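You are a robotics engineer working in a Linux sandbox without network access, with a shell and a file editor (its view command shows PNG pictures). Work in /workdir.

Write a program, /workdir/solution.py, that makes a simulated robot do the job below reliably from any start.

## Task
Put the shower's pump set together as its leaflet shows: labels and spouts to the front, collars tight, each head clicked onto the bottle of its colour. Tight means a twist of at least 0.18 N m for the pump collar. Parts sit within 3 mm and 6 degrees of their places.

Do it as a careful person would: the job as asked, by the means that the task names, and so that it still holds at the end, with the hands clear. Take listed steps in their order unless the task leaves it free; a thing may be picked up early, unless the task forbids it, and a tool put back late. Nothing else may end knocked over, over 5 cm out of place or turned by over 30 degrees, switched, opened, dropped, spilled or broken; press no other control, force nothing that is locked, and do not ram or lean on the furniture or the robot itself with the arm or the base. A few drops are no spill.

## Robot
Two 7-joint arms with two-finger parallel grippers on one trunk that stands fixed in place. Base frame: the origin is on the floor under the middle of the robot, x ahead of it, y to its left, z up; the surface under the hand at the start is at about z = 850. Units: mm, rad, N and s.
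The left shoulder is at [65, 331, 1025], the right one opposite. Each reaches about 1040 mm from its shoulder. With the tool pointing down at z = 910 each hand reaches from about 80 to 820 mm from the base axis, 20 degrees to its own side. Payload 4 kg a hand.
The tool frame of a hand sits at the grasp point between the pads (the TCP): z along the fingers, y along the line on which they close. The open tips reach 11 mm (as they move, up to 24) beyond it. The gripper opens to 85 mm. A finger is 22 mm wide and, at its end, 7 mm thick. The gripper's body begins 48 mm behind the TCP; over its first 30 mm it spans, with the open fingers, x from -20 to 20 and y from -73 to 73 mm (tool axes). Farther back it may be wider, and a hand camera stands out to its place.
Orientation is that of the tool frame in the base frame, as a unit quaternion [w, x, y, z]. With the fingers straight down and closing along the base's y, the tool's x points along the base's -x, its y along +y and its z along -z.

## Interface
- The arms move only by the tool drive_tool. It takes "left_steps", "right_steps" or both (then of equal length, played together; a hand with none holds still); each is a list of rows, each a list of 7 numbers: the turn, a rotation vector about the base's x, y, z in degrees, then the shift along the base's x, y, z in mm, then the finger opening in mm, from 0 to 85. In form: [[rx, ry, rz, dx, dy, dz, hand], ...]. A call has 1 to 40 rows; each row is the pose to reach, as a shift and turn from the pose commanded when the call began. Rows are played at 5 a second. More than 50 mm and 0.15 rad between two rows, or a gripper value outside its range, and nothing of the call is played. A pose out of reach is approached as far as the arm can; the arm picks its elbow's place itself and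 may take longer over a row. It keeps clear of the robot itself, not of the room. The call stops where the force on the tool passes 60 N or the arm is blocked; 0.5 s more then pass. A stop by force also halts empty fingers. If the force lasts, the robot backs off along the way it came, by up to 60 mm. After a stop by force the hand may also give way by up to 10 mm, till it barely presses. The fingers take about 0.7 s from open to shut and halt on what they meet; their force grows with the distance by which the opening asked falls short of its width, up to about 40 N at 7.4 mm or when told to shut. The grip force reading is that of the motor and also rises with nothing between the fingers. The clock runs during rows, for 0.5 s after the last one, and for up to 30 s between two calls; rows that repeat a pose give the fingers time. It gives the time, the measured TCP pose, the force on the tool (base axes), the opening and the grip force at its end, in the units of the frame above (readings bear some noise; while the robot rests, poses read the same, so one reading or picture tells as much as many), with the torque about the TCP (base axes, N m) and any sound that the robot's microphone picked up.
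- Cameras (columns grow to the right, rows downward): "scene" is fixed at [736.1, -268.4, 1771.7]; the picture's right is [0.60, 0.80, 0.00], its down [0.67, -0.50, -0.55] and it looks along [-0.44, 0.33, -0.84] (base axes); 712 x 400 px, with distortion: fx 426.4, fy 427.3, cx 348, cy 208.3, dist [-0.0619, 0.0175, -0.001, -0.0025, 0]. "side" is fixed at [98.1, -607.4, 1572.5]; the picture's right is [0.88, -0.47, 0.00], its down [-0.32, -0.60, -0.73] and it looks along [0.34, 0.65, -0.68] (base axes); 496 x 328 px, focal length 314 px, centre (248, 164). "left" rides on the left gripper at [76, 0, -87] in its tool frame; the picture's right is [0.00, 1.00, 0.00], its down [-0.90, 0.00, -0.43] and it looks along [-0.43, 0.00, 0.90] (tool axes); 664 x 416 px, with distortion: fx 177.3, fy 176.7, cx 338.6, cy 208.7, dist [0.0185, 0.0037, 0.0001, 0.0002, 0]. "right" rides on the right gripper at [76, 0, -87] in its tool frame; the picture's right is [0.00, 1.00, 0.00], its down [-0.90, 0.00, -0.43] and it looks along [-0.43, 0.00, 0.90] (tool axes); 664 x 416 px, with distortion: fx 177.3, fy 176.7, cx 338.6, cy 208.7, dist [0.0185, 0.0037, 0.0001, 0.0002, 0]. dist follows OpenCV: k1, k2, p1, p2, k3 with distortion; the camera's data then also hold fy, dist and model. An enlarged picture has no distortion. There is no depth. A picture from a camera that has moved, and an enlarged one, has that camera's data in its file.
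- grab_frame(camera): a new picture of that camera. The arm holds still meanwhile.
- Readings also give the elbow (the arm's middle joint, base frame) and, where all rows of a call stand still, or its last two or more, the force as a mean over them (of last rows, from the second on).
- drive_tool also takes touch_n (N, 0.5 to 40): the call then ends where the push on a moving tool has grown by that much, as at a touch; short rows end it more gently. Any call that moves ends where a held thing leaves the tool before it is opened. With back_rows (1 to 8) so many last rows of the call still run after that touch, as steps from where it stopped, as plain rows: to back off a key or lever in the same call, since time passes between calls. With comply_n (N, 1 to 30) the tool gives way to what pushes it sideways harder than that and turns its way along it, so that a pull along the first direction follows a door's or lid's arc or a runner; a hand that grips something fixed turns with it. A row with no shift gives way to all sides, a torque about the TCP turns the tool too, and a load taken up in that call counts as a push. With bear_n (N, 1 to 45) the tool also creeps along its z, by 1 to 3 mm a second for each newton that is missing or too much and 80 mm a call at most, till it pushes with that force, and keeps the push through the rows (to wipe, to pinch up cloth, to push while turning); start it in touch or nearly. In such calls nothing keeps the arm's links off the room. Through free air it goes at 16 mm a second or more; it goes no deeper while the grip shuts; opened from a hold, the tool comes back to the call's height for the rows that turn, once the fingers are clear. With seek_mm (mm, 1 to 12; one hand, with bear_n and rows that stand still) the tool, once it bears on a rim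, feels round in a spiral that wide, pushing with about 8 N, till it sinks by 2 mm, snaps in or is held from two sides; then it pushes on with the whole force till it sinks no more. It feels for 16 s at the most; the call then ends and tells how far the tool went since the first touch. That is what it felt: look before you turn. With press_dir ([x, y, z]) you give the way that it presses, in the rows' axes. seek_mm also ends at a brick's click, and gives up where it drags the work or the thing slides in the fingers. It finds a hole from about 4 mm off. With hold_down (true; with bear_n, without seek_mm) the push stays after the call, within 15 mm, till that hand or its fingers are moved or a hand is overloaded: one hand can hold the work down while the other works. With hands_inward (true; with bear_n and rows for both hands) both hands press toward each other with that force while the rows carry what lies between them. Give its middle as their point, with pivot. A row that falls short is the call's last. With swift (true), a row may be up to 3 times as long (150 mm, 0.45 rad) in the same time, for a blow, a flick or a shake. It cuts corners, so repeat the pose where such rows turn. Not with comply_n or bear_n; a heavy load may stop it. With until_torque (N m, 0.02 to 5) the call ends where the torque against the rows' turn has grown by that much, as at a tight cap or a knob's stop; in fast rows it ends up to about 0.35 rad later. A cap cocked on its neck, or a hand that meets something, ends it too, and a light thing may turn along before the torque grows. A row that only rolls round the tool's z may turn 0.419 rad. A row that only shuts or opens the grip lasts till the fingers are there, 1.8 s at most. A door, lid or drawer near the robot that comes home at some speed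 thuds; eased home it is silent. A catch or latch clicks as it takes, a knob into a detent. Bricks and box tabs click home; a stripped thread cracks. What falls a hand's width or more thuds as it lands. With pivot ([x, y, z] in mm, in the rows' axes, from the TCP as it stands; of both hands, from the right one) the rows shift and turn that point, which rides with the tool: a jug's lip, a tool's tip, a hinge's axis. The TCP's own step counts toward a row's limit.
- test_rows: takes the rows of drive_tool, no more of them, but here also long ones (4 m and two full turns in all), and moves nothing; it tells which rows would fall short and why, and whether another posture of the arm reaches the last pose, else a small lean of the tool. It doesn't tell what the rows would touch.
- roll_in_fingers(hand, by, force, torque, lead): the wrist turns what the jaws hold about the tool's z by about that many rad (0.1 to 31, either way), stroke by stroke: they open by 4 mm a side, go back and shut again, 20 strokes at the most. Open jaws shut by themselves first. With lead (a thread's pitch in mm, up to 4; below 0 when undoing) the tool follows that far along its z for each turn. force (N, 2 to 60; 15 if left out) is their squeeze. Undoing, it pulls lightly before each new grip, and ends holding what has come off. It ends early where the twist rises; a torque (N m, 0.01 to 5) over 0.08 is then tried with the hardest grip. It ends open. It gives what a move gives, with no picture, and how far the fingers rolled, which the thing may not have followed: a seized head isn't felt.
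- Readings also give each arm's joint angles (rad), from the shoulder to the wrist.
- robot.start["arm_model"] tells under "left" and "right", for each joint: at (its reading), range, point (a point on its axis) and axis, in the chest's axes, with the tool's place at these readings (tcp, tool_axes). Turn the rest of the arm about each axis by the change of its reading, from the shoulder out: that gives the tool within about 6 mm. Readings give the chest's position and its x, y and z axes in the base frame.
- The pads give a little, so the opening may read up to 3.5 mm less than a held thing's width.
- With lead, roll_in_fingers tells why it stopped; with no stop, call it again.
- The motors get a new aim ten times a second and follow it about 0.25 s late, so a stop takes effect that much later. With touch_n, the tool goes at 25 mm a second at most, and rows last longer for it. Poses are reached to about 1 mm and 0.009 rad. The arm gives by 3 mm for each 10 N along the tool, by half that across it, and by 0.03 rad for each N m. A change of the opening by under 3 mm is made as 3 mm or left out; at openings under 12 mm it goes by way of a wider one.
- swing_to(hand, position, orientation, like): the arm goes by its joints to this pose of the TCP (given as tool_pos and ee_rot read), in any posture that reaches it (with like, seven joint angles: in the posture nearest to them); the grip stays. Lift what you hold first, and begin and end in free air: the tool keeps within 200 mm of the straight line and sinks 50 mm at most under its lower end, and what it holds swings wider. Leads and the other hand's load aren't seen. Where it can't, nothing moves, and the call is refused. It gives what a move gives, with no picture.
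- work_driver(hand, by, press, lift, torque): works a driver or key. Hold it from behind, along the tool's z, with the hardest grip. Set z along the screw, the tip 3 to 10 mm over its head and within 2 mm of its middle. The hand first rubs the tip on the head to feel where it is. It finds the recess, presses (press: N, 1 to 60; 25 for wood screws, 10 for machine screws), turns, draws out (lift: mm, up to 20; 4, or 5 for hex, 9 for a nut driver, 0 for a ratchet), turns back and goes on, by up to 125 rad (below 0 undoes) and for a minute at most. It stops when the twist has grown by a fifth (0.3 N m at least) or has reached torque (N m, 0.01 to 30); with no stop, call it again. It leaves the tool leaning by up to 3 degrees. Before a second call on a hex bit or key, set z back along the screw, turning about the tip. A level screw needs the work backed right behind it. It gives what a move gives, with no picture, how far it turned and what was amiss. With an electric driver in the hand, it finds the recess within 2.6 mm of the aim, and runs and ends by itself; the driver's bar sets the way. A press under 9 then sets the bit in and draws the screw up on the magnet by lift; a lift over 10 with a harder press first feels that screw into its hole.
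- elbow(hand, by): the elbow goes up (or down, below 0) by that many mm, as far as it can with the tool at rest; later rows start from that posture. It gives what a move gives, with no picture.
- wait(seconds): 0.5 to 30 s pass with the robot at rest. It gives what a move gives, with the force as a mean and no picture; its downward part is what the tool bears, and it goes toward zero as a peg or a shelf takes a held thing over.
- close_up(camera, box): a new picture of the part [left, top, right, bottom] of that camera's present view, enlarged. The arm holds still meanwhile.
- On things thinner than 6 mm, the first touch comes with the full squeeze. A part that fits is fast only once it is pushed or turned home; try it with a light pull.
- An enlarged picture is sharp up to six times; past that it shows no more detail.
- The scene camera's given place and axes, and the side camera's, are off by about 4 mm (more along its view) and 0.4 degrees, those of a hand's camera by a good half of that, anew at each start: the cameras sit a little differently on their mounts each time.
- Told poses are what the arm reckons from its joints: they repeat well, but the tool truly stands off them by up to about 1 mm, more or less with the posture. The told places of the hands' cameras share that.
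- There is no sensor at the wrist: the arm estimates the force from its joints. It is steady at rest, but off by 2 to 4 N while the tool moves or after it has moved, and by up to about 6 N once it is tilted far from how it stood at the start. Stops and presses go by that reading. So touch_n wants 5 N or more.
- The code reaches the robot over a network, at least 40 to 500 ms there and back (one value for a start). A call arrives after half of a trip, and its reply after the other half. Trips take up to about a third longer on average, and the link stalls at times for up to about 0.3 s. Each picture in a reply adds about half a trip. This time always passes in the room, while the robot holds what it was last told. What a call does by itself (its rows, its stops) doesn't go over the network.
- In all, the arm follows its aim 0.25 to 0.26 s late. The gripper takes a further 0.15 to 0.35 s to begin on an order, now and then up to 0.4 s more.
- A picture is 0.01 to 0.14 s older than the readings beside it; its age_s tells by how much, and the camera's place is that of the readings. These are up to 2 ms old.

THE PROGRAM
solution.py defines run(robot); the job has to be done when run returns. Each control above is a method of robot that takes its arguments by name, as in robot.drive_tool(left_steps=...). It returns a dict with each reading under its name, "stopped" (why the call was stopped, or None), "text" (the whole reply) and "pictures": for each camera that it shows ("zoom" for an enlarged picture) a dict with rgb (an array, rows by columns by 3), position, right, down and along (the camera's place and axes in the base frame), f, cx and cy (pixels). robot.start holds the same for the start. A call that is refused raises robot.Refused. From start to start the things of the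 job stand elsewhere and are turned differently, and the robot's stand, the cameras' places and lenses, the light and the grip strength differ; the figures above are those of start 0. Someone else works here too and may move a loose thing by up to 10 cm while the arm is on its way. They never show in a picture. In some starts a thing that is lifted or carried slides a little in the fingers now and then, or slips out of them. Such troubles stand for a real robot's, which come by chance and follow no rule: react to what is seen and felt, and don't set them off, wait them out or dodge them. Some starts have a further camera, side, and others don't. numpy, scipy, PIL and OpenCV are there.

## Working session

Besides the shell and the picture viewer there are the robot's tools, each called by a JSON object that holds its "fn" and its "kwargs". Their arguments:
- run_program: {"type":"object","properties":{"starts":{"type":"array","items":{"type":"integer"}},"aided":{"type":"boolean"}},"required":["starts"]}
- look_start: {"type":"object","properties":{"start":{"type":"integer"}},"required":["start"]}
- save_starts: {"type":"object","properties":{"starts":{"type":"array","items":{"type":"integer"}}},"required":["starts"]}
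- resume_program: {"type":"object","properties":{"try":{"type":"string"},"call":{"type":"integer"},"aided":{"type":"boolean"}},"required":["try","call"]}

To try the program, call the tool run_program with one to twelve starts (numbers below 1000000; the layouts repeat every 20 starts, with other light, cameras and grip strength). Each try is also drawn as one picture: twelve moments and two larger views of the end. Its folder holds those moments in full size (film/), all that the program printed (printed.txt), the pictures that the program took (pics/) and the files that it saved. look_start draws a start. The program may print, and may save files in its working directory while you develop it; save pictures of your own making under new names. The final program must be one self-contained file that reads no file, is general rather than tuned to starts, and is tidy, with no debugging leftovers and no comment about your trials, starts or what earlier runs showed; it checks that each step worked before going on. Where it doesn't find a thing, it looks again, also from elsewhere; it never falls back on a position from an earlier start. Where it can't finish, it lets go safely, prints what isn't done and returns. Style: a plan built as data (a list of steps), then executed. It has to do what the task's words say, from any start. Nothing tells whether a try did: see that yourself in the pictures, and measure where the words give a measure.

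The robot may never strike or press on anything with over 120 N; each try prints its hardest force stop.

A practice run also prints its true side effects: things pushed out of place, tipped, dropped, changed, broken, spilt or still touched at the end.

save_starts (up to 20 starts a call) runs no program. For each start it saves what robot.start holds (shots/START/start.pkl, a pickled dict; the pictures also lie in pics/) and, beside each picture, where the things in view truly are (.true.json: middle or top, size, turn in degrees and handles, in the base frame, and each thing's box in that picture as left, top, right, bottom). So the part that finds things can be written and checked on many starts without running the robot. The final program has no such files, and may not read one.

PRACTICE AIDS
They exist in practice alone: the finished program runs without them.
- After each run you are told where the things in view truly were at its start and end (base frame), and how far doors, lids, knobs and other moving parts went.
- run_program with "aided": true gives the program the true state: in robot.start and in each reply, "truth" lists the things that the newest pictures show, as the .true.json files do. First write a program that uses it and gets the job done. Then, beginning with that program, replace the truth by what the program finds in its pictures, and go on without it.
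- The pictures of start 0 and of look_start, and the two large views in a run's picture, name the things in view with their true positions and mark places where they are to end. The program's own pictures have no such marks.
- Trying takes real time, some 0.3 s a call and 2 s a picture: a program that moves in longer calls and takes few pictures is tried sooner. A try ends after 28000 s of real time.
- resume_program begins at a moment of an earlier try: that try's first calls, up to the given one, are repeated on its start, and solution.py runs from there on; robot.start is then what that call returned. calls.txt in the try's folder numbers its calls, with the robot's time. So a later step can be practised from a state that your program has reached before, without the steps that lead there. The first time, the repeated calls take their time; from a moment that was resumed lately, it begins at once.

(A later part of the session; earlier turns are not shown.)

```bash
cd /workdir; cat src/55_hands.py
```

```text
# ---------------------------------------------------------------------------
# Taking parts, passing them from hand to hand, and letting them go.
# ---------------------------------------------------------------------------

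FINGER_ROOM = 10.0
HEADROOM = 25.0
LIFT = 45.0
LEAST_DEPTH = 4.0
CRAMPED = 14.0
HOPELESS = 56.0


@dataclass(frozen=True)
class Grip:
    """A part's width and height where it is held, and how far the tips pass that place.

    The hand may spin about the part's axis, and pitch from its top (0) round to its foot (180).
    An endwise grip shuts along the axis.
    """

    width: float
    height: float
    depth: float
    squeeze: float
    spins: tuple = tuple(range(0, 360, 15))
    pitches: tuple = (0, 15, -15, 30, -30)
    endwise: bool = False

    @property
    def open(self):
        return self.width + FINGER_ROOM

    def tool(self, spin, pitch, short=0.0):
        """The tool's pose in the part's frame."""
        pinch = shift(z=self.height) @ turn(z=spin) @ FINGERS_DOWN @ turn(y=pitch)
        return pinch @ turn(z=90 * self.endwise) @ shift(z=self.depth - short - tip_of(self.width))


NECK_FLATS = tuple(range(0, 360, 36))
TOP_GRIPS = {
    "bottle": Grip(23.8, 108, 7, 4.3, NECK_FLATS),
    "barrel": Grip(24.2, 109.1, 9, 4),
    "spring": Grip(11.8, 17, 7, 3),
    "piston": Grip(8.2, 36, 9, 4),
    "collar": Grip(31.8, 9, 6, 5),
    "head": Grip(22, 10, 7, 6, (-120, -105, -90, -75, -60, 60, 75, 90, 105, 120)),
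    "funnel": Grip(40.7, 51, 7, 4),
    "brush": Grip(20.2, 95, 10, 4),
}
ANY_PITCH = tuple(range(45, 316, 15))
LOW_GRIPS = {
    "bottle": [Grip(51.7, height, 8, 5, (0, 90, 180, 270), ANY_PITCH) for height in (45, 65, 25)],
    "barrel": [Grip(18, height, 6, 4, pitches=ANY_PITCH) for height in (80, 70)],
    "spring": [Grip(11.8, -3.5, 4.5, 3, pitches=(90, 270))],
    "piston": [Grip(12.1, height, 4.5, 4, pitches=ANY_PITCH) for height in (5, 11, -1)],
    "collar": [Grip(31.8, 6, 5, 5, pitches=ANY_PITCH)],
    "head": [Grip(22, 3, 4, 5, pitches=(180,)), Grip(22, -5, 8, 5, pitches=(90, 270))],
    "funnel": [Grip(8.4, 12, 5, 4, pitches=ANY_PITCH)],
    "brush": [Grip(11.8, height, 5, 4, pitches=ANY_PITCH) for height in (45, 28)],
}
# Grips that serve only to lift a part out of a cramped place.
SHIFTING_GRIPS = {
    "bottle": [Grip(24.3, 110, 6, 6, pitches=(90, 270))],
    "barrel": [Grip(18, 94, 6, 4, pitches=ANY_PITCH)],
    "spring": [
        *(Grip(11.8, height, 4.5, 3, pitches=ANY_PITCH) for height in (11, 4, 18, 25)),
        *(Grip(21.8, 10.9, depth, 3, pitches=(90, 270), endwise=True) for depth in (4, 1)),
    ],
    "piston": [Grip(44, 22, depth, 4, pitches=(90, 270), endwise=True) for depth in (3.5, 1)],
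    "collar": [Grip(21, 10.5, 12, 5, pitches=(90, 270), endwise=True)],
    "head": [Grip(18, 9, 8, 5, pitches=(90, 270), endwise=True)],
    "funnel": [Grip(41.2, 51, 7, 5, pitches=ANY_PITCH)],
    "brush": [Grip(20.2, 88, 7, 4, pitches=ANY_PITCH)],
}


@dataclass
class Load:
    """A part in a hand, with its pose in the tool frame and the pose from which it was taken."""

    arm: Arm
    part: Thing
    grip: Grip
    hold: np.ndarray
    origin: np.ndarray
    setbacks: int = 0

    @property
    def pose(self):
        return self.arm.pose @ self.hold

    @property
    def by_top(self):
        return self.grip == TOP_GRIPS[self.part.kind]

    def is_held(self):
        return abs(self.arm.opening - self.grip.width) < 2.0 and self.arm.read("finger_force") > 6

    def bring(self, pose, height):
        """Carries the part to that pose, on a way that keeps its foot at the height."""
        foot = self.hold[:3, 3]
        self.arm.travel(self.arm.eased(pose @ inv(self.hold), foot), height, foot=foot)

    def note_turn(self, view):
        """Sets the hold right if the hand's own camera shows that the part has turned about its axis."""
        shape, pinch = self.part.shape, UP * self.grip.height
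        swings = [view.tool @ nudged(self.hold, (0, 0, 0, 0, pitch, 0), pinch) for pitch in around(15, 1.5)]
        trials = [swing @ turn(z=yaw) for swing in swings for yaw in around(20, 2)]
        seen = best_trial([Outline(view, shape, trials[0])], trials, np.zeros((1, 3)), 1.0)
        seen, share = align([view], shape, seen, 3, (2, 2, 0.5, 1, 1, 2))
        yaw = heading((inv(trials[0]) @ seen)[:, 0])
        print("turned", round(yaw, 1), round(share, 2))  # DEV
        if share > 0.6 and abs(yaw) > 0.7:
            swing = min(swings, key=lambda swing: angle_between(swing[:3, 2], seen[:3, 2]))
            self.hold = inv(view.tool) @ swing @ turn(z=yaw)

    def lead_in(self, start):
        """From just over its pocket, dips a corner of the bottle in and lets two walls guide it upright."""

        def pose(corner, aside, drop, tilt):
            x, y = corner
            lean = shift(aside * x, aside * y, -drop) @ turn(-tilt * y, tilt * x)
            return start @ self.hold @ lean @ inv(self.hold)

        corner = max(itertools.product((1, -1), (1, -1)), key=lambda corner: self.arm.reaches(pose(corner, 0, 0, 5)))
        stations = [(0, 0, 0), (-2.5, -4, 5), (-2.5, 1, 5), (2.5, 1, 5), (2.5, 7, 0), (0, 10, 0)]
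        way = np.vstack([np.linspace(a, b, 6)[1:] for a, b in zip(stations, stations[1:])])
        self.arm.play([pose(corner, *station) for station in way], touch_n=10)


class Hands:
    """Chooses grasps, and keeps track of the one part that is held."""

    def __init__(self, scout):
        self.scout, self.bench = scout, scout.bench
        self.load = None

    def cost(self, arm, part, grip, tool):
        """How ill a pose suits the hand: out of reach, short of room, leaning or facing back."""
        if not (arm.reaches(tool) and arm.reaches(shift(z=LIFT) @ tool)):
            return np.inf
        opened, shut = (carry(tool, gripper_shape(opening).skin) for opening in (grip.open, grip.width))
        points = np.vstack([opened, shut[shut[:, 2] < tool[2, 3]], *(opened[k::5] + UP * 15 * k for k in range(1, 5))])
        room = self.bench.gaps(points, part).min()
        azimuth, tilt = azimuth_and_tilt(tool)
        return 6 - room + 20 * np.clip(0.8 - room, 0, 1.5) + norm(tilt) / 20 + abs(azimuth) / 100

    def placing(self, arm, part, grasp, goal):
        """The cost of the best turn of a part about its axis at the goal, and that turn."""
        ahead = -azimuth_and_tilt(goal @ grasp)[0]
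        spins = ahead + np.arange(0, 360, 20) if part.round else [0]
        return min((self.cost(arm, part, TOP_GRIPS[part.kind], goal @ turn(z=spin) @ grasp), spin) for spin in spins)

    def top_grasp(self, arm, part, goal, taking):
        """The cost and the grasp from the top that suits best, both for taking and at the goal."""
        grip, least, best = TOP_GRIPS[part.kind], np.inf, None
        for aside, short, pitch in itertools.product(around(6, 6), np.arange(0, grip.depth, 2), grip.pitches):
            placing, weakness = None, 2.5 * (short + abs(aside))
            for spin in grip.spins if weakness + 3 < least else ():
                grasp = grip.tool(spin, pitch, short) @ shift(x=aside)
                cost = weakness + taking(grasp)
                if cost < least and (placing is None or not part.round):
                    placing, _ = self.placing(arm, part, grasp, goal)
                if cost < least and cost + placing < least:
                    least, best = cost + placing, grasp
        return least, best

    def grasps(self, arm, part, pose, goal):
        """Ways to take the part at that pose, each as a cost, a grip and the tool's pose in the part's frame."""
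        if lean_of(pose) < MOST_LEAN:
            grip = TOP_GRIPS[part.kind]
            cost, grasp = self.top_grasp(arm, part, goal, lambda grasp: self.cost(arm, part, grip, pose @ grasp))
            yield cost, grip, grasp
            return
        level = 0 if part.kind == "bottle" else heading(pose[2])
        plumb = (lean_of(pose) + 7.5) % 15 - 7.5
        for rank, grip in [*enumerate(LOW_GRIPS[part.kind]), *((CRAMPED, grip) for grip in SHIFTING_GRIPS[part.kind])]:
            shorts = np.arange(0, max(0, grip.depth - LEAST_DEPTH) + 0.1, 2)
            for spin, pitch, short in itertools.product(grip.spins, grip.pitches, shorts):
                grasp = grip.tool(level + spin, pitch - plumb * np.cos(np.radians(spin)) * (not grip.endwise), short)
                if lean_of(pose @ grasp) < 180 - MOST_LEAN:
                    continue
                if part.shape.gap(inv(grasp), gripper_shape(grip.width + 2).skin, 2).min() < 0.3:
                    continue
                for aside in grid(around(8 * grip.endwise, 4), around(3, 3)):
                    cost = self.cost(arm, part, grip, pose @ grasp @ shift(*aside)) + abs(aside) @ (0.2, 0.5)
                    yield cost + rank + short + 8 * part.fumbles.count(grip), grip, grasp @ shift(*aside)

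    def pushes(self, part):
        """Shifts that would take the part toward free room, but not toward the table's edge, the best first."""
        bench, skin, options = self.bench, carry(part.pose, part.shape.skin), []
        for angle, length in itertools.product(range(0, 360, 15), (15, 30, 50, 80, 130, 190)):
            way = turn(z=angle)[:3, 0]
            end, path = part.middle + length * way, skin + UP + span(5, length, 5)[:, None, None] * way
            if way[0] > -0.1 or end[0] > bench.trays["left"].middle[0] - 65:
                if bench.gaps(np.vstack(path), part).min() > -0.5:
                    options.append((100 * bench.crowding(part, end) + length * (1.5 - way[0]) / 40, length * way))
        return [push for _, push in sorted(options, key=lambda option: option[0])]

    def stroke(self, arm, part, push):
        """The start and the end of a stroke by which the shut fingers give the part that shift, if there is room."""
        skin, fingers, way = carry(part.pose, part.shape.skin), gripper_shape(0).skin, unit(push)
        frame = shift(*part.middle[:2], skin[:, 2].min()) @ turn(z=heading(push))
        (along, across, above), options = carry(inv(frame), skin).T, []
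        for aside, height, twist in grid(around(part.shape.reach, 4), span(1.5, 19, 4.3), (0, 90)):
            if np.any((abs(across - aside) < 4 + twist / 20) & (above > height + 2.5)):
                tip = carry(frame, (along[abs(across - aside) < 16].min() - 14, aside, height + tip_of(0)))
                start = tool_pose(tip, wrap(2 * (heading(push) + twist)) / 2)
                options.append((abs(aside) + height / 2 + twist / 20, start))
        steps = span(0, norm(push) + 5, 5)[:, None, None] * way
        for _, start in sorted(options, key=lambda option: option[0]):
            end, hand = shift(*steps[-1, 0]) @ start, carry(start, fingers)
            paths = (hand[hand[:, 2] < start[2, 3]], np.vstack(hand + steps))
            if all(self.bench.gaps(path, part).min() > 1 for path in paths) and arm.reaches(start) and arm.reaches(end):
                return start, end
        return None

    def make_room(self, arm, part, goal):
        """Pushes a part that the fingers cannot get round to where they best can, if there is a way."""
        options = []
        for push in self.pushes(part):
            if stroke := self.stroke(arm, part, push):
                ways = self.grasps(arm, part, shift(*push) @ part.pose, goal)
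                options.append((min((way[0] for way in ways), default=np.inf) + len(options) / 4, stroke))
                if options[-1][0] < CRAMPED or len(options) > 15:
                    break
        if not options:
            return
        _, (start, end) = min(options, key=lambda option: option[0])
        print("sweep", fmt(start @ FINGERS_DOWN), (end - start)[:2, 3], [round(o[0]) for o in options if o[0] < 1e9], now())  # DEV
        part.lose(part.pose)
        part.fumbles.clear()
        self.scout.take_turn(arm, start[:3, 3], end[:3, 3])
        arm.travel(shift(z=40) @ start, self.bench.top() + 2 * HEADROOM, 0)
        arm.approach(start)
        arm.feel(end, 8)
        arm.step(LIFT * UP)
        raise Trouble(f"the {part.name} had to be pushed clear first")

    def shut_on(self, arm, part, grip, pose):
        arm.set_grip(grip.width - grip.squeeze - 3 * (len(part.fumbles) > 2))
        load = Load(arm, part, grip, inv(arm.pose) @ pose, pose)
        load.hold[1, 3] -= carry(load.hold, UP * grip.height)[1]
        if not load.is_held():
            arm.set_grip(max(grip.open, min(85.0, arm.opening + FINGER_ROOM)))
            raise Trouble(f"the fingers did not get hold of the {part.name}")
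        return load

    def take(self, part, goal):
        """Looks at the part once more from close by, and lifts it."""
        scout, bench = self.scout, self.bench
        near, ways = scout.nearest_arm(part.middle), [(np.inf, None, None, None)]
        for arm in (near, scout.other(near)):
            if min(way[0] for way in ways) > CRAMPED:
                ways += [(*way, arm) for way in self.grasps(arm, part, part.pose, goal)]
        cost, grip, grasp, arm = min(ways, key=lambda way: way[0])
        if part.pose is not part.home and cost + 2 * len(part.fumbles) > 2 * CRAMPED:
            self.make_room(near, part, goal)
        try:
            if cost > HOPELESS:
                raise Trouble(f"the fingers cannot get at the {part.name}")
            print("grasp", arm.side, round(cost, 1), grip.height, fmt(grasp @ FINGERS_DOWN))  # DEV
            way = part.pose[:3, 2] if grip == TOP_GRIPS[part.kind] else -(part.pose @ grasp)[:3, 2]
            scout.take_turn(arm, part.middle)
            hover = shift(*(40 * way)) @ part.pose @ grasp
            arm.travel(arm.eased(shift(z=LIFT) @ hover), bench.top() + 2 * HEADROOM, grip.open)
            arm.approach(hover)
            view = arm.look(part.middle, 2 * part.shape.reach + 50)
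            lean = 1.0 if part.kind in ("barrel", "brush") else 0.2
            pose, share = align([view], part.shape, part.pose, 3, (1, 1, 0.1, lean, lean, 2), bench.bodies(part))
            print("PICK", part.name, fmt(pose), "moved", (pose - part.pose)[:3, 3], round(share, 2))  # DEV
            dbg(f"pick {part.name}", [(view, part.shape, pose)])  # DEV
            if Outline(view, part.shape, pose, bench.bodies(part)).count < 25:
                pose = part.pose
            elif share < 0.45:
                raise Trouble(f"the {part.name} is no longer where it was")
            part.fumbles.append(grip)
            arm.approach(pose @ grasp)
            self.load = self.shut_on(arm, part, grip, pose)
        finally:
            part.lose(part.pose)
        if lean_of(pose) < 10 and pose[2, 3] < bench.table + 10:
            part.home = pose
        elif part.home is None:
            part.home = shift(*part.last_seen[:2], bench.floor(part.last_seen))
        arm.step(LIFT * way)
        part.fumbles.clear()

    def meeting(self, taker, grasp):
        """The part's pose in the air at which both hands reach it most easily."""
        load, options = self.load, []
        for x, lean, spin in itertools.product((430, 370), range(0, 91, 15), range(0, 360, 15)):
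            pose = shift(x, 0, self.bench.table + 330) @ turn(x=-taker.sign * lean) @ turn(z=spin)
            pose = pose @ shift(z=-load.grip.height)
            tools = {load.arm: pose @ inv(load.hold), taker: pose @ grasp}
            if all(arm.reaches(tool) and arm.reaches(tool @ shift(z=-100)) for arm, tool in tools.items()):
                strain = [angle_between(tool[:3, 2], np.array([0, -arm.sign, -1])) for arm, tool in tools.items()]
                strain += [arm.wrist_turn(tool) / 5 for arm, tool in tools.items()]
                options.append((norm(strain), pose))
        return min(options, key=lambda option: option[0], default=(np.inf, None))

    def pass_over(self, goal):
        """Lets the other hand take a part by its top, which was out of reach as it lay."""
        load = self.load
        part, giver, taker = load.part, load.arm, self.scout.other(load.arm)
        grip, holding = TOP_GRIPS[part.kind], gripper_shape(load.grip.width)
        fingers = np.vstack([gripper_shape(opening).skin for opening in (grip.open, grip.width)])

        def taking(grasp):
            room = holding.gap(inv(load.hold), carry(grasp, fingers), 6).min()
            return np.inf if room < 1.5 else 3 * (6 - room) + self.meeting(taker, grasp)[0] / 20

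        cost, grasp = self.top_grasp(taker, part, goal, taking)
        if cost == np.inf:
            raise Trouble(f"the {part.name} cannot be passed to the other hand")
        _, pose = self.meeting(taker, grasp)
        print("pass", round(cost, 1), fmt(grasp @ FINGERS_DOWN), fmt(pose), now())  # DEV
        self.scout.take_turn(giver, pose[:3, 3])
        for arm in (giver, taker):
            arm.climb(pose[2, 3])
        giver.move(pose @ inv(load.hold) @ shift(z=-100))
        taker.move(pose @ grasp @ shift(z=-100), grip=grip.open)
        giver.move(pose @ inv(load.hold), 20)
        try:
            dbg("pass", [(arm.look(carry(load.pose, part.shape.middle), 160), part.shape, load.pose) for arm in (giver, taker)])  # DEV
            taker.approach(load.pose @ grasp)
            self.load = self.shut_on(taker, part, grip, load.pose)
            self.load.origin = load.origin
            giver.set_grip(load.grip.open)
        finally:
            empty = self.scout.other(self.load.arm)
            empty.step(-100 * empty.aim[:3, 2])
        taker.step(-60 * taker.aim[:3, 2], 20)
        self.scout.take_turn(taker)

    def let_go(self):
        load, self.load = self.load, None
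        load.part.lose(load.pose)
        load.arm.set_grip(load.grip.open)
        load.arm.step(LIFT * UP, 8)

    def resting_pose(self, load):
        """Where the load is best set down: where it first stood, or else on a free spot, if need be of the table."""
        part, bench = load.part, self.bench
        rest = part.home if load.by_top else load.origin
        ground = np.array([*carry(rest, part.shape.middle)[:2], carry(rest, part.shape.skin)[:, 2].min()])
        places, trays = [(0, ground)] * load.by_top, [tray.middle for tray in bench.trays.values()]
        for spot in grid(span(-90, 90, 30) + trays[0][0], span(trays[0][1] + 90, trays[1][1] - 90, 30), [0]):
            spot[2] = min(bench.floor(spot), bench.table + TRAY_FLOOR)
            off_tray = not np.isclose(spot[2], bench.table + TRAY_FLOOR)
            places.append((10 + 5 * off_tray + 100 * bench.crowding(part, spot) + norm(spot - ground) / 50, spot))
        spins = range(0, 360, 30 if part.round else 90) if load.by_top else [0]
        least, best, margins = np.inf, rest, grid((-6, 6), (-6, 6), [2])[:, None]
        for (cost, spot), spin in itertools.product(sorted(places, key=lambda place: place[0]), spins):
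            pose = shift(*(spot - ground)) @ rest @ turn(z=spin)
            room = np.vstack(carry(pose, part.shape.skin) + margins)
            if cost < least and (spot is ground or bench.gaps(room, part).min() > 1):
                cost += self.cost(load.arm, part, load.grip, pose @ inv(load.hold))
                if cost < least:
                    least, best = cost, pose
        return best

    def put_back(self):
        if load := self.load:
            pose, high = self.resting_pose(load), self.bench.top() + HEADROOM
            print("REST", load.part.name, fmt(pose), now())  # DEV
            self.scout.take_turn(load.arm, pose[:3, 3])
            load.bring(shift(z=high - carry(pose, load.part.shape.skin)[:, 2].min()) @ pose, high)
            load.arm.approach(shift(z=5) @ pose @ inv(load.hold))
            load.arm.feel(pose @ inv(load.hold), 6)
            self.let_go()

    def withdraw(self):
        """After trouble: notes whether the load is gone, and lifts both hands clear.

        A part that is held low, or has given trouble before, is put back to be taken anew.
        """
        load = self.load
        if load:
            load.setbacks += 1
            load.arm.set_grip(load.arm.grip)
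            if load.is_held():
                load.arm.climb(self.bench.top() + HEADROOM, load.hold[:3, 3])
            else:
                load.part.lose(load.pose)
                self.load = None
        for arm in self.scout.arms.values():
            arm.climb(self.bench.top() + 2 * HEADROOM)
        if self.load and (load.setbacks > 1 or not load.by_top):
            self.put_back()
```

```bash
cd /workdir; cat src/60_fitter.py
```

```text
# ---------------------------------------------------------------------------
# Fitting the parts, and checking the work.
# ---------------------------------------------------------------------------

THREAD_LEAD = 3.0
TIGHTENING_TORQUE = 0.3
AIMS = ((0, 0), (0, 0), (0.8, 0), (-0.8, 0), (0, 0.8), (0, -0.8))


class BaseMissing(Trouble):
    """What a part goes into does not show where it was."""


class Fitter:
    """Carries out the steps of the plan, and checks each of them."""

    def __init__(self, scout):
        self.scout, self.bench, self.hands = scout, scout.bench, Hands(scout)
        self.chosen, self.seated, self.stiff = {}, [], set()

    def part_of(self, joint):
        if joint not in self.chosen:
            free = [part for part in self.bench.parts if part.name == joint.part and part not in self.chosen.values()]
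            self.chosen[joint] = min(free, key=lambda part: part.pose is None)
        return self.chosen[joint]

    def base_of(self, joint):
        return self.chosen[joint.base] if joint.base else self.bench.caddy

    def goal(self, joint, height=0.0):
        """The part's pose at a height over its seat: upright, facing front, in line with the mouth."""
        base = self.base_of(joint)
        x, y, _ = carry(base.pose, (*joint.seat[:2], base.height))
        return shift(x, y, self.bench.table + joint.level + height) @ turn(z=heading(self.bench.caddy.pose[:, 0]))

    def offset(self, joint):
        """How the part lies off its seat, as last seen."""
        return inv(self.goal(joint)) @ self.part_of(joint).pose

    def working_arm(self, point):
        return min(self.scout.arms.values(), key=lambda arm: norm(arm.aim[:3, 3] - point))

    def both_views(self, point, width):
        """Close-ups by the working hand and by the watching one."""
        arm = self.working_arm(point)
        own, watch = arm.look(point, width), self.scout.other(arm).look(point, width)
        watch.tool = shift(*-watch.camera.skew) @ watch.tool
        return own, watch

    def measure(self, joint):
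        """Fits the held part and its base to the pictures of both hands."""
        load, base, bench = self.hands.load, self.base_of(joint), self.bench
        part, pinch = load.part, UP * load.grip.height
        top, low = carry(load.pose, UP * part.height), self.goal(joint)[:3, 3]
        low[2] = base.pose[2, 3] + base.height - 10
        own, watch = self.both_views((top + low) / 2, top[2] - low[2] + 2 * part.shape.half[1] + 40)
        tool, hand = own.tool, [(own.hand, own.tool)]

        def outlines(thing, pose, others):
            return [Outline(own, thing.shape, pose, others), Outline(watch, thing.shape, pose, others + hand)]

        checkpoint(load.arm.robot, self, joint, name="me")  # DEV
        if part.kind == "bottle":
            load.note_turn(own)
        held, place = tool @ load.hold, base.pose
        of_part = outlines(part, held, bench.bodies())
        of_base = outlines(base, place, [*bench.bodies(base), (part.shape, held)])
        swings = [tool @ nudged(load.hold, (0, 0, 0, 0, pitch, 0), pinch) for pitch in around(15, 1)]
        slid = best_trial(of_part, swings, grid(around(7, 0.7), [0], around(7, 0.7)) @ tool[:3, :3].T, 0.6)
        print("slide?", round(support(of_part, held), 2), round(support(of_part, slid), 2))  # DEV
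        if support(of_part, slid) > support(of_part, held) + 0.15:
            held = slid
        place = best_trial(of_base, [place], grid(around(4, 0.5), around(4, 0.5), [0]), 0.6)
        skews = grid(around(3.7, 0.4), around(3.7, 0.4), [0]) @ watch.pose[:3, :3].T - watch.camera.skew
        votes = [each.agreement(pose, skews, 0.5) for each, pose in ((of_part[1], held), (of_base[1], place))]
        skew = skews[np.argmax(sum(votes) - norm(skews, axis=1))]

        def poses(change):
            return tool @ nudged(inv(tool) @ held, change[:6], pinch), nudged(place, change[6:12], UP * base.height)

        def seen_at(change):
            eyes = inv(own.pose), inv(watch.pose) @ shift(*(skew + change[12:]))
            return [eye @ pose for pose in poses(change) for eye in eyes]

        in_hand = np.array([2, 0.5, 2, 0.5, 3, 2 * (part.kind == "head")]) * (0.15 if part.kind == "spring" else 1)
        change = fit(of_part + of_base, seen_at, (*in_hand, 1.5, 1.5, 0.5, 0.3, 0.3, 0 if base.round else 1, 1, 1, 1))
        shares = [support([each], each.view.pose @ seen) for each, seen in zip(of_part + of_base, seen_at(change))]
        held, place = poses(change)
        d = inv(tool) @ held  # DEV
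        print("MEAS", part.name, "hold", carry(d, pinch) - carry(load.hold, pinch), turn_vector(d @ inv(load.hold)), "base", (place - base.pose)[:3, 3], "off", watch.camera.skew + skew + change[12:], np.array(shares))  # DEV
        dbg2(f"meas {part.name}", zip(of_part + of_base, seen_at(change)))  # DEV
        if not load.is_held() or max(shares[:2]) < 0.4:
            raise Trouble(f"the {part.name} does not show in the hand")
        load.hold = inv(tool) @ held
        if max(shares[2:]) < 0.5:
            raise BaseMissing(f"the {base.name} does not show where it was")
        base.pose = shift(z=(base.pose - place)[2, 3]) @ place
        if min(shares[2:]) > 0.6:
            watch.camera.skew = watch.camera.skew + skew + change[12:]

    def inspect(self, joint, height=0.0):
        """Finds the part near that height over its seat, in the pictures of both hands."""
        part, pose = self.part_of(joint), self.goal(joint, height)
        views = self.both_views(carry(pose, UP * (part.height - 15)), max(100, 5 * part.shape.half[1]))
        others = [*self.bench.bodies(part), (views[0].hand, views[0].tool)]
        outlines, aside = outlines_of(views, part.shape, pose, others), around(4, 0.5)
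        pose = best_trial(outlines, [pose], grid(aside, aside, span(-6, 14, 0.5)), 0.6)
        if not part.round:
            pose = best_trial(outlines, [pose @ turn(z=yaw) for yaw in around(30, 1)], np.zeros((1, 3)), 0.6)
        pose, share = align(views, part.shape, pose, 1, (1, 1, 1, 1, 1, 0 if part.round else 2), others)
        print("INSP", part.name, fmt(inv(self.goal(joint, height)) @ pose), round(share, 2))  # DEV
        dbg(f"insp {part.name}", [(view, part.shape, pose, others) for view in views])  # DEV
        if share < 0.45:
            raise Trouble(f"the {part.name} does not show in its place")
        part.pose = pose

    def inspect_bore(self, joint):
        """Looks down the barrel: its far wall only brightens upward, unless a spring's coils stand before it."""
        mouth = self.goal(joint, joint.mouth)[:3, 3]
        arm = self.working_arm(mouth)
        off = ((arm.aim @ arm.camera.mount)[:3, 3] - mouth)[:2]
        arm.move(arm.eased(shift(*(22 * unit(off) - off)) @ arm.aim))
        view = arm.look(mouth, 60)
        sides = [shift(*mouth) @ turn(z=heading(mouth - view.eye) + angle) for angle in range(-69, 70, 2)]
        wall = np.array([carry(side, grid([6.5], [0], span(-36, -4, 0.5))) for side in sides])
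        sectors = np.mean(np.split(sample(view.rgb.mean(2), view.project(wall)) + 10, 7), 1)
        dips = (sectors / np.maximum.accumulate(sectors, 1)).min(1)
        print("BORE", round(np.sort(dips)[1], 2))  # DEV
        if np.sum(dips < 0.82) < 2:
            raise Trouble("the spring does not show in its barrel")
        self.part_of(joint).pose = self.goal(joint)

    def look_in_seat(self, joint):
        if joint.part == "spring":
            self.inspect_bore(joint)
        else:
            self.inspect(joint, joint.rest)

    def is_in(self, joint):
        """Whether the part, as last seen, stands upright and has entered its base."""
        part = self.part_of(joint)
        if part.pose is None:
            return False
        off = self.offset(joint)
        upright = lean_of(off) < 5 and (part.round or abs(heading(off[:, 0])) < 45)
        return upright and norm(off[:2, 3]) < 5 and off[2, 3] < joint.entry

    def lower(self, joint):
        """Brings the held part over its seat and lowers it.

        A part that lands on the rim is lifted, measured anew and then aimed a little aside. One
        that has entered is never lifted, since it might take its base along, but pushed on.
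        """
        load = self.hands.load
        arm, part = load.arm, load.part
        _, spin = self.hands.placing(arm, part, inv(load.hold), self.goal(joint, joint.release))

        def pose(height):
            return self.goal(joint, height) @ turn(z=spin)

        high = self.bench.top() + HEADROOM
        over = high - pose(0)[2, 3]
        load.bring(pose(over), high)
        self.scout.take_turn(arm)
        self.measure(joint)
        if norm((pose(over) - load.pose)[:3, 3]) > 3:
            load.bring(pose(over), high)
        for aside in AIMS:
            arm.approach(pose(joint.mouth + 5) @ inv(load.hold))
            self.measure(joint)
            start = shift(*aside) @ pose(joint.mouth + 2) @ inv(load.hold)
            start = arm.home_in(start, load.hold[:3, 3]) @ start
            end = shift(z=joint.release - joint.mouth - 2) @ start
            if part.kind == "bottle" and load.setbacks:
                load.lead_in(start)
            for _ in range(2):
                arm.feel(end, 6)
                short = (arm.pose - end)[2, 3]
                print("DOWN", part.name, (load.pose - self.goal(joint, joint.release))[:3, 3])  # DEV
                if short < 1.5:
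                    return
            if not load.is_held():
                raise Trouble(f"the {part.name} slipped out of the fingers")
            if joint.release + short < joint.entry:
                if part.kind != "collar":
                    arm.feel(shift(z=-10) @ end, 20)
                    print("PUSH", part.name, (load.pose - self.goal(joint, joint.release))[:3, 3])  # DEV
                    arm.play([arm.pose])
                    self.stiff.add(joint)
                return
        raise Trouble(f"the {part.name} did not go in")

    def fetch(self, joint):
        """Gets the part into a hand that holds it by its top.

        A bottle that lay is first stood up again, so that its label can be looked for.
        """
        part, hands, goal = self.part_of(joint), self.hands, self.goal(joint, joint.release)
        if not hands.load:
            hands.take(part, goal)
        if not hands.load.by_top:
            hands.pass_over(goal)
        if part.kind == "bottle" and lean_of(hands.load.origin) >= MOST_LEAN:
            hands.put_back()
            raise Trouble(f"the {part.name} had to be stood up")

    def locate(self, joint):
        """Looks for a lost part; one that was lost over its seat may have ended in it."""
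        part = self.part_of(joint)
        if part.last_seen is not None and norm(part.last_seen[:2] - self.goal(joint)[:2, 3]) < 25:
            with contextlib.suppress(Trouble):
                self.look_in_seat(joint)
        if part.pose is None:
            self.scout.search(part)

    def insert(self, joint):
        """Puts the part into its base, or onto it."""
        part = self.part_of(joint)
        if part.pose is None and not self.hands.load:
            self.locate(joint)
        if not self.is_in(joint):
            self.fetch(joint)
            for arm in self.scout.arms.values():
                arm.heard = ""
            try:
                self.lower(joint)
            except BaseMissing:
                self.hands.put_back()
                self.scout.follow_caddy(self.seated)
                raise
            self.hands.let_go()
            self.look_in_seat(joint)
        if not self.is_in(joint):
            raise Trouble(f"the {part.name} has not gone in straight")
        self.seated.append(part)

    def stand_over(self, point, opening, azimuths=(0,)):
        """Brings a hand upright with its tips round the point."""
        place = point + UP * tip_of(opening)
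        near = self.working_arm(place)
        for arm in (near, self.scout.other(near), near):
            pose = min((tool_pose(place, azimuth) for azimuth in azimuths), key=lambda pose: abs(arm.wrist_turn(pose)))
            if arm.reaches(shift(z=20) @ pose):
                break
        self.scout.take_turn(arm)
        arm.travel(pose, self.bench.top() + 2 * HEADROOM, opening)
        return arm

    def has_snapped(self):
        return any("snap" in arm.heard for arm in self.scout.arms.values())

    def press(self, joint):
        """Presses a part home with the shut finger tips, and looks at it."""
        arm = self.stand_over(self.goal(joint, joint.mouth + self.part_of(joint).height)[:3, 3], 0)
        arm.feel(shift(z=-joint.mouth - 40) @ arm.aim, 40)
        if not self.has_snapped():
            arm.bear_down()
        arm.step(30 * UP, 5)
        arm.climb(self.bench.top() + 2 * HEADROOM)
        arm.set_grip(42)
        self.inspect(joint)

    def settle(self, joint):
        """Makes sure that the part is down; one that went in stiffly or stands proud is pressed."""
        if joint in self.stiff or abs(self.offset(joint)[2, 3]) > 1.8:
            self.press(joint)
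        if abs(self.offset(joint)[2, 3]) > 2.5:
            raise Trouble(f"the {joint.part} is not down in its place")

    def tighten(self, joint):
        """Screws the collar down until it turns no further under a twist well over the one asked for."""
        collar = self.part_of(joint)
        arm, tight = self.stand_over(carry(collar.pose, UP * collar.height) + UP * (0.5 - collar.height), 48), False
        for by in (24.0, 3.0, 3.0, 3.0):
            reply = arm.call("roll_in_fingers", hand=arm.side, by=by, lead=THREAD_LEAD, torque=TIGHTENING_TORQUE)
            tight = "torque asked" in str(reply["stopped"]) and reply["fingers rolled"] < 0.2
            if tight:
                break
        arm.aim, arm.grip = arm.pose, min(85.0, arm.opening)
        arm.climb(arm.aim[2, 3] + LIFT)
        self.inspect(joint)
        if not tight or self.offset(joint)[2, 3] > 1.8:
            raise Trouble("the collar is not tight yet")

    def straighten(self, joint):
        """Turns the spout to the front if it is off, while the head is still loose on its stem."""
        head, grip, yaw = self.part_of(joint), TOP_GRIPS["head"], heading(self.offset(joint)[:, 0])
        if abs(yaw) > 2.5:
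            spout = heading(head.pose[:, 1])
            arm = self.stand_over(carry(head.pose, UP * (grip.height - grip.depth)), grip.open, (spout, spout + 180))
            arm.set_grip(grip.width - grip.squeeze)
            arm.play(arm.way_to(arm.aim @ turn(z=yaw), 5))
            arm.set_grip(grip.open)
            arm.step(LIFT * UP, 8)
            self.inspect(joint)
        if abs(heading(self.offset(joint)[:, 0])) > 4:
            raise Trouble(f"the spout of the {head.name} does not point to the front")

    def click(self, joint):
        """Presses the head until it is heard to snap on."""
        self.press(joint)
        off = self.offset(joint)
        if not self.has_snapped() or abs(off[2, 3]) > 2.5:
            raise Trouble(f"the {joint.part} has not clicked on")
        if abs(heading(off[:, 0])) > 6:
            raise Trouble(f"the {joint.part} has turned away from the front")
```

```bash
cd /workdir; cat src/40_arm.py src/20_shapes.py; cat dev/replay.py; ls runs/04*/se*.pkl | head -30
```

```text
# ---------------------------------------------------------------------------
# The arms.
# ---------------------------------------------------------------------------

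FINGERS_DOWN = turn(x=180)


def tool_pose(position, azimuth, tilt=(0, 0, 0)):
    """Fingers down with the camera toward the azimuth, then tilted by a turn vector."""
    return shift(*position) @ turn(*tilt) @ turn(z=azimuth) @ FINGERS_DOWN


def azimuth_and_tilt(pose):
    tilt = turn_onto(-UP, pose[:3, 2])
    return heading((tilt.T @ pose)[:3, 0]), turn_vector(tilt)


class Arm:
    """One arm with its camera. It keeps the commanded pose, to which all rows refer."""

    def __init__(self, robot, side, readings):
        self.robot, self.side, self.readings = robot, side, readings
        self.sign = 1 if side == "left" else -1
        model = readings["arm_model"][side]
        joints = np.array([*model["point"][1::2], model["tcp"]])
        self.shoulder = joints[0] + readings["chest position"]
        self.links = norm(np.diff(joints, axis=0), axis=1)
        self.aim = self.pose
        self.grip = min(85.0, self.opening)
        self.heard = ""
        self.camera = Camera(inv(self.pose) @ picture_pose(readings["pictures"][side]))

    def read(self, name):
        return np.array(self.readings[f"{self.side}_{name}"], float)

    @property
    def pose(self):
        pose = shift(*self.read("tool_pos"))
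        pose[:3, :3] = Rotation.from_quat(np.roll(self.read("ee_rot"), -1)).as_matrix()
        return pose

    @property
    def opening(self):
        return float(self.read("opening"))

    def call(self, control, **arguments):
        try:
            reply = getattr(self.robot, control)(**arguments)
        except self.robot.Refused as refusal:
            raise Trouble(f"{control} was refused: {refusal}") from refusal
        self.readings.update(reply)
        self.heard += str(reply.get("heard") or "")
        return reply

    def wrist(self, pose):
        """From the shoulder to the wrist at that pose."""
        return carry(pose, -self.links[2] * UP) - self.shoulder

    def forearm(self, pose):
        """The forearm's direction in the tool frame at that pose, with the elbow up."""
        (upper, fore, _), wrist = self.links, self.wrist(pose)
        way, along = unit(wrist), min(upper, (upper**2 - fore**2 + wrist @ wrist) / (2 * norm(wrist)))
        elbow = way * along + unit(UP - way * way[2]) * np.sqrt(upper**2 - along**2)
        return unit(wrist - elbow) @ pose[:3, :3]

    def wrist_turn(self, pose):
        """About how far the last joint is from the middle of its range at that pose."""
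        return heading(self.forearm(pose))

    def reaches(self, pose):
        """Whether the arm gets to the pose clear of the trunk, and with its joints well within range."""
        if pose[0, 3] < 140 or not 265 < norm(self.wrist(pose)) < sum(self.links[:2]) - 15:
            return False
        return angle_between(self.forearm(pose), UP) < 112 and abs(self.wrist_turn(pose)) < 135

    def eased(self, pose, foot=(0, 0, 0)):
        """The pose, leaned about a point of the tool frame as far as it takes to be in reach."""
        axis = unit(np.cross(pose[:3, 3] - self.shoulder, UP))
        leaned = (nudged(pose, (0, 0, 0, *(lean * axis)), foot) for lean in around(45, 3))
        return next(filter(self.reaches, leaned), pose)

    def play(self, poses, **options):
        rows = [[*turn_vector(pose @ inv(self.aim)), *(pose - self.aim)[:3, 3], self.grip] for pose in poses]
        reply = self.call("drive_tool", **{f"{self.side}_steps": np.array(rows).tolist()}, **options)
        self.aim = self.pose if reply["stopped"] else poses[-1]
        return reply

    def way_to(self, goal, step):
        """Poses along a straight line, turning the way round that the last joint allows."""
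        (start, tilt), (end, end_tilt) = azimuth_and_tilt(self.aim), azimuth_and_tilt(goal)

        def way(by):
            first, last = np.r_[self.aim[:3, 3], start, tilt], np.r_[goal[:3, 3], start + by, end_tilt]
            count = int(max(norm((last - first)[:3]) / step, (abs(by) + norm(end_tilt - tilt)) / 8)) + 1
            return [tool_pose(p[:3], p[3], p[4:]) for p in np.linspace(first, last, count + 1)[1:]]

        now, by = -self.sign * np.degrees(self.read("joint angles")[6]), wrap(end - start)
        then = np.unwrap([now, *map(self.wrist_turn, way(by))], period=360)[-1]
        return way(by + wrap(then) - then)

    def move(self, goal, step=35.0, grip=None):
        """Goes to the goal through free air."""
        if grip is not None:
            self.grip = float(grip)
        for _ in range(2):
            poses = self.way_to(goal, step) + [goal]
            for chunk in np.array_split(poses, (len(poses) + 20) // 21):
                if stopped := self.play(chunk)["stopped"]:
                    raise Trouble(f"the {self.side} arm was stopped: {stopped}")
            error = np.r_[(self.pose - goal)[:3, 3], turn_vector(self.pose @ inv(goal))]
            if norm(error[:3]) < 2.5 and norm(error[3:]) < 2:
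                self.aim = nudged(goal, 0.3 * error)
                return
            self.aim = self.pose
        raise Trouble(f"the {self.side} arm fell short of its goal")

    def feel(self, goal, force, step=1.5):
        """Goes slowly toward the goal until it meets that force; gives how far it stays short."""
        way = (goal - self.aim)[:3, 3]
        reply = self.play(self.way_to(goal, max(step, norm(way) / 37)) + [goal], touch_n=force)
        if "left the tool" in str(reply["stopped"]):
            raise Trouble(f"the {self.side} hand has lost what it held")
        return (goal - self.pose)[:3, 3] @ unit(way)

    def approach(self, goal):
        """Goes on to a goal near things; a first touch may be a false one, a second is not."""
        if all(self.feel(goal, 8, step) > 2 for step in (5, 2)):
            raise Trouble(f"the {self.side} hand met something on its way")

    def bear_down(self):
        """From a touch, presses down a little harder than any push fit needs, and eases off again."""
        self.play([self.aim] * 20, bear_n=45)
        self.play([shift(z=height) @ self.aim for height in (-2, -4, -4, -4, *range(0, 51, 5))])
        self.aim = self.pose

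    def step(self, way, step=10.0):
        self.move(shift(*way) @ self.aim, step)

    def home_in(self, goal, point):
        """Comes down onto the goal in small steps until a point of the tool frame is in line.

        Gives the shift by which the aim has to lie off the goal for that.
        """
        if norm((goal - self.aim)[:2, 3]) > 2 or norm(turn_vector(goal @ inv(self.aim))) > 2:
            self.move(shift(z=3) @ goal, 5)
        bias = np.zeros(3)
        for count, height in enumerate((1.5, 0, 1.5, 0, 1.5, 0)):
            self.play([shift(*(bias + UP * height)) @ goal])
            error = (carry(self.pose, point) - carry(goal, point)) * (1, 1, 0)
            if count and norm(error) < 0.3 + 0.03 * count:
                break
            bias -= 0.5 * error
        print("homed", count, error, bias)  # DEV
        return shift(*bias)

    def over(self, pose, height, foot):
        return self.eased(shift(z=max(0.0, height - carry(pose, foot)[2])) @ pose, foot)

    def climb(self, height, foot=(0, 0, 0)):
        """Goes up until the foot, a point of the tool frame, is at that height or above it."""
        if carry(self.aim, foot)[2] < height - 5:
            self.move(self.over(self.aim, height, foot), 25.0)

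    def travel(self, goal, height, grip=None, foot=(0, 0, 0)):
        """Goes up to the height, across, and down to the goal."""
        wound = abs(self.read("joint angles")[0] - self.easy_joints(self.aim)[0]) > 0.9
        height += 60 * wound
        over = self.over(goal, height, foot)
        self.climb(height, foot)
        if wound:
            self.swing(over)
        self.move(over, grip=grip)
        if not np.allclose(over, goal):
            self.move(goal, 25.0)

    def easy_joints(self, pose):
        """Roughly the joint angles for that pose with the elbow straight up."""
        joints = self.read("joint angles") * (0, 0, 0, 1, 0, 1, 0)
        joints[[0, 6]] = -self.sign * np.radians([heading(self.wrist(pose)), self.wrist_turn(pose)])
        return joints

    def swing(self, goal):
        """Goes there by the joints, which unwinds a shoulder that has turned against the upper arm."""
        with contextlib.suppress(Trouble):
            self.call(
                "swing_to",
                hand=self.side,
                position=goal[:3, 3].tolist(),
                orientation=np.roll(Rotation.from_matrix(goal[:3, :3]).as_quat(), 1).tolist(),
                like=self.easy_joints(goal).tolist(),
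            )
            self.aim = self.pose

    def set_grip(self, opening):
        self.grip = float(opening)
        self.play([self.aim] * 3)

    def look(self, point, width):
        """A close-up of the point that is at least that wide there, as far as the lens allows."""
        lens = self.robot.start["pictures"][self.side]
        size = np.array(lens["rgb"].shape[1::-1], float)
        seen = carry(inv(self.pose @ self.camera.mount), point)
        depth = max(seen[2], 20.0)
        half = size / 2 / np.clip(size[0] * depth / (lens["f"] * width), 1.3, 6.0)
        middle = np.clip(seen[:2] / depth * lens["f"] + (lens["cx"], lens["cy"]), half, size - half)
        box = [int(round(edge)) for edge in (*(middle - half), *(middle + half))]
        picture = self.call("close_up", camera=self.side, box=box)["pictures"]["zoom"]
        tool = picture_pose(picture) @ inv(self.camera.told)
        tool[:3, 3] = self.read("tool_pos")
        return View(picture, self.camera, tool, self.opening)


# ---------------------------------------------------------------------------
# The shapes of the kit. Each origin is the middle of the foot; the front is -y.
# ---------------------------------------------------------------------------

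POCKETS = {"orange": (-76, 24), "green": (0, 24), "blue": (76, 24)}
FUNNEL_SOCKET, BRUSH_SOCKET = (-40, -34), (45, -34)
CADDY_FLOOR, TRAY_FLOOR, NOMINAL_TABLE = 18.0, 5.0, 850.0


def post(x, y, low, high, radius):
    return Rod((x, y, low), (x, y, high), radius)


def caddy_shape():
    solids, edges = [Block((-120, -60, 0), (120, 60, 16), 2)], []
    for (x, y), top, outer, inner in ((FUNNEL_SOCKET, 40, 10.3, 4.9), (BRUSH_SOCKET, 44, 11.8, 6.4)):
        solids.append(post(x, y, 16, top, outer))
        edges += [ring(top, outer, x, y), ring(top, inner, x, y)]
    for x, y in POCKETS.values():
        edges += [rectangle(x, y, 41.7, half, half) for half in (26.85, 32.7)]
        for side in (-1, 1):
            solids.append(Block((x + side * 26.85, y - 32.7, 16), (x + side * 32.7, y + 32.7, 41.7)))
            solids.append(Block((x - 32.7, y + side * 26.85, 16), (x + 32.7, y + side * 32.7, 41.7)))
    return Shape(solids, edges, tolerance=0.1)


def tray_shape(holders):
    solids = [Block((-125, -130, 0), (125, 130, TRAY_FLOOR))]
    for side in (-1, 1):
        solids.append(Block((side * 122, -130, 0), (side * 125, 130, 9)))
        solids.append(Block((-125, side * 127, 0), (125, side * 130, 9)))
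    solids += [post(x, y, TRAY_FLOOR, top, radius) for x, y, top, radius in holders]
    rims = [ring(top, radius, x, y, 3.0) for x, y, top, radius in holders]
    return Shape(solids, [rectangle(0, 0, z, 124.8, 129.8, 5.0) for z in (0, 9)] + rims)


def tip_of(opening):
    """How far the finger tips reach beyond the TCP; they swing on links of 57.5 mm."""
    return np.sqrt(57.5**2 - (opening / 2 - 5.7) ** 2) - 33.6


@functools.lru_cache(maxsize=64)
def gripper_shape(opening):
    """The hand in its tool frame: palm, wrist, plug, camera and both fingers."""
    tip, y = tip_of(opening), opening / 2 - 0.1
    solids = [
        Block((-20, -43, -102), (20, 43, -48)),
        Rod(-200, -101, 39),
        Block((-57, -16, -120), (-28, 16, -82)),
        Block((38, -8, -127), (70, 8, -100)),
        Block((63, -15, -116), (98, 15, -82)),
        Block((30, -47, -170), (80, 47, -143)),
    ]
    edges = []
    for s in (-1, 1):
        solids += [
            Block((-11, s * y, tip - 37.5), (11, s * (y + 6.7), tip)),
            Block((-7.5, s * (y + 6), tip - 38), (7.5, s * (y + 13.8), tip - 5)),
            Block((-17, s * (y + 2), tip - 56), (17, s * (y + 16), tip - 37)),
            Block((-19.5, s * 8, -50), (19.5, s * (y + 16), tip - 56)),
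            Rod((0, s * (y + 26), tip - 48), (0, s * (58 + y / 6), -62 - y / 2), 10),
        ]
        edges += [
            line((-10.5, s * y, tip - 8), (-10.5, s * y, tip - 28)),
            line((11, s * (y + 1.5), tip - 2.95), (11, s * (y + 6), tip - 2.95), step=0.25),
            line((11, s * (y + 6.7), tip - 3), (11, s * (y + 6.7), tip - 20)),
            line((11, s * (y + 1.58), tip - 4), (11, s * (y + 1.58), tip - 28)),
        ]
    return Shape(solids, edges, outlined=False, tolerance=0.0)


CADDY = caddy_shape()
SMALL_PARTS_TRAY = tray_shape(
    [(-42, y, 13, 9.8) for y in (92, 37, -18)]
    + [(-92, y, 11, 9.8) for y in (92, 38, -16)]
    + [(95, y, 11, 3.6) for y in (89, 21, -47)]
)
TALL_PARTS_TRAY = tray_shape(
    [(-1, y, 35, 6.3) for y in (-90, -28, 34)] + [(-80, -68.5, 26, 7), (-79, 20.5, 32, 9)]
)
LEAFLET_LEAN = turn(y=30.5)
LEAFLET = Shape(
    [Placed(Block((0, -212, 0), (6, 212, 303)), LEAFLET_LEAN)],
    [polygon(carry(LEAFLET_LEAN, [(0, -212, 0), (0, 212, 0), (0, 212, 303), (0, -212, 303)]), 6.0)],
    outlined=False,
)
BOTTLE = Shape(
    [Block((-25.85, -25.85, 0), (25.85, 25.85, 97.6), 5.7), Rod(97.6, 113.5, 12.4)],
    [ring(113.5, 12.3, step=2), ring(113.5, 9.6, step=2), ring(97.8, 12.7, step=2)],
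)
BARREL = Shape(
    [Rod(108.1, 110.1, 12.1), Rod(69.5, 108.1, 9), Rod(62, 69.5, 2.6, 9), Rod(0, 62, 2.6)],
    [ring(110.1, 12.1), ring(108.1, 12.1), ring(110.1, 6.55), ring(69.5, 9), ring(0, 2.6)],
)
SPRING = Shape(
    [Rod(0.5, 21.2, 5.85)],
    [ring(0.5, 5.85), ring(21.2, 5.85, step=0.6), ring(21.2, 4.85, step=0.6)],
    hints=[(-0.7, ring(z, 5.5, step=0.6)) for z in (-2.5, 24.2)] + [(0.5, ring(z, 5.85)) for z in span(3, 19, 2)],
)
PISTON = Shape(
    [Rod(0, 0.8, 5.3, 6.05), Rod(0.8, 10, 6.05), Rod(10, 43.1, 4.1), Rod(43.1, 44, 4.1, 3.35)],
    [ring(0.8, 6.05, step=0.8), ring(10, 6.05, step=0.8), ring(43.1, 4.1), ring(44, 3.35, step=0.5)],
)
COLLAR = Shape(
    [Rod(0, 13.6, 15.9), Rod(13.6, 16.9, 15.9, 15), Rod(16.9, 21, 15, 7.6)],
    [ring(0, 15.9), ring(0, 13), ring(16.9, 15), ring(21, 4.75, step=0.6)],
)
HEAD = Shape(
    [
        Rod(0, 16.5, 11),
        Rod(16.5, 18, 11, 9.5),
        Rod((0, -8, 13), (0, -30, 12), 3.8, 3.7),
        Rod((0, -30, 12), (0, -37.3, 8), 3.7, 3.3),
    ],
    [ring(0, 11), ring(0, 4.7, step=0.6), ring(16.5, 11), ring(18, 9.5)],
)
FUNNEL = Shape(
    [Rod(46, 55.7, 21.1), Rod(25.5, 46, 4.2, 21.1), Rod(0, 25.5, 4.2)],
    [ring(55.7, 21.1), ring(55.7, 18.4), ring(46, 21.1), ring(0, 4.2)],
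)
BRUSH = Shape(
    [Rod(71, 104, 10.35), Rod(58, 71, 1.2), Rod(0, 58, 5.9)],
    [ring(104, 10.25), ring(71, 10.35), ring(58, 5.9), ring(0, 5.9)],
)
import sys,pickle,cv2,resource,time,importlib.util
sp=importlib.util.spec_from_file_location('fin',sys.argv[1]); S=importlib.util.module_from_spec(sp); sys.modules['fin']=S; sp.loader.exec_module(S)
L=pickle.load(open(f'/workdir/runs/{sys.argv[2]}/log.pkl','rb'))
class R:
    Refused=type('Refused',(Exception,),{}); n=0; peak=0
    def fill(s,r): return dict(r,pictures={a:dict(b,rgb=cv2.imdecode(b['png'],1)) for a,b in r.get('pictures',{}).items() if 'png' in b})
    def __getattr__(s,name):
        def f(**k):
            s.n+=1; m=resource.getrusage(0).ru_maxrss//1024
            if m>s.peak+25: s.peak=m; print('mem',s.n,m,end='; ')
            if L[s.n][0]!=name: print('DIVERGED',s.n,name,L[s.n][0]); sys.exit()
            if 'refused' in L[s.n][2]: raise s.Refused()
            return s.fill(L[s.n][2])
        return f
r=R(); r.start=r.fill(L[0][2]); S.run(r); print('end',r.n,len(L)-1,'cpu',time.process_time())
runs/040_start101/se0126.pkl
runs/040_start101/se0153.pkl
runs/040_start101/se0180.pkl
runs/040_start101/se0207.pkl
runs/040_start101/se0235.pkl
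runs/040_start101/se0262.pkl
runs/040_start103/se0134.pkl
runs/040_start103/se0185.pkl
runs/040_start103/se0286.pkl
runs/040_start103/se0377.pkl
runs/040_start103/se0415.pkl
runs/040_start103/se0457.pkl
runs/040_start103/se0497.pkl
runs/040_start103/se0552.pkl
runs/040_start103/se0595.pkl
runs/040_start105/se0115.pkl
runs/040_start105/se0147.pkl
runs/040_start105/se0177.pkl
runs/040_start105/se0206.pkl
runs/040_start105/se0260.pkl
runs/040_start105/se0352.pkl
runs/040_start105/se0404.pkl
runs/040_start105/se0481.pkl
runs/040_start105/se0507.pkl
runs/040_start105/se0533.pkl
runs/040_start105/se0544.pkl
runs/040_start105/se0556.pkl
runs/040_start105/se0568.pkl
runs/040_start105/se0579.pkl
runs/040_start105/se0605.pkl
```

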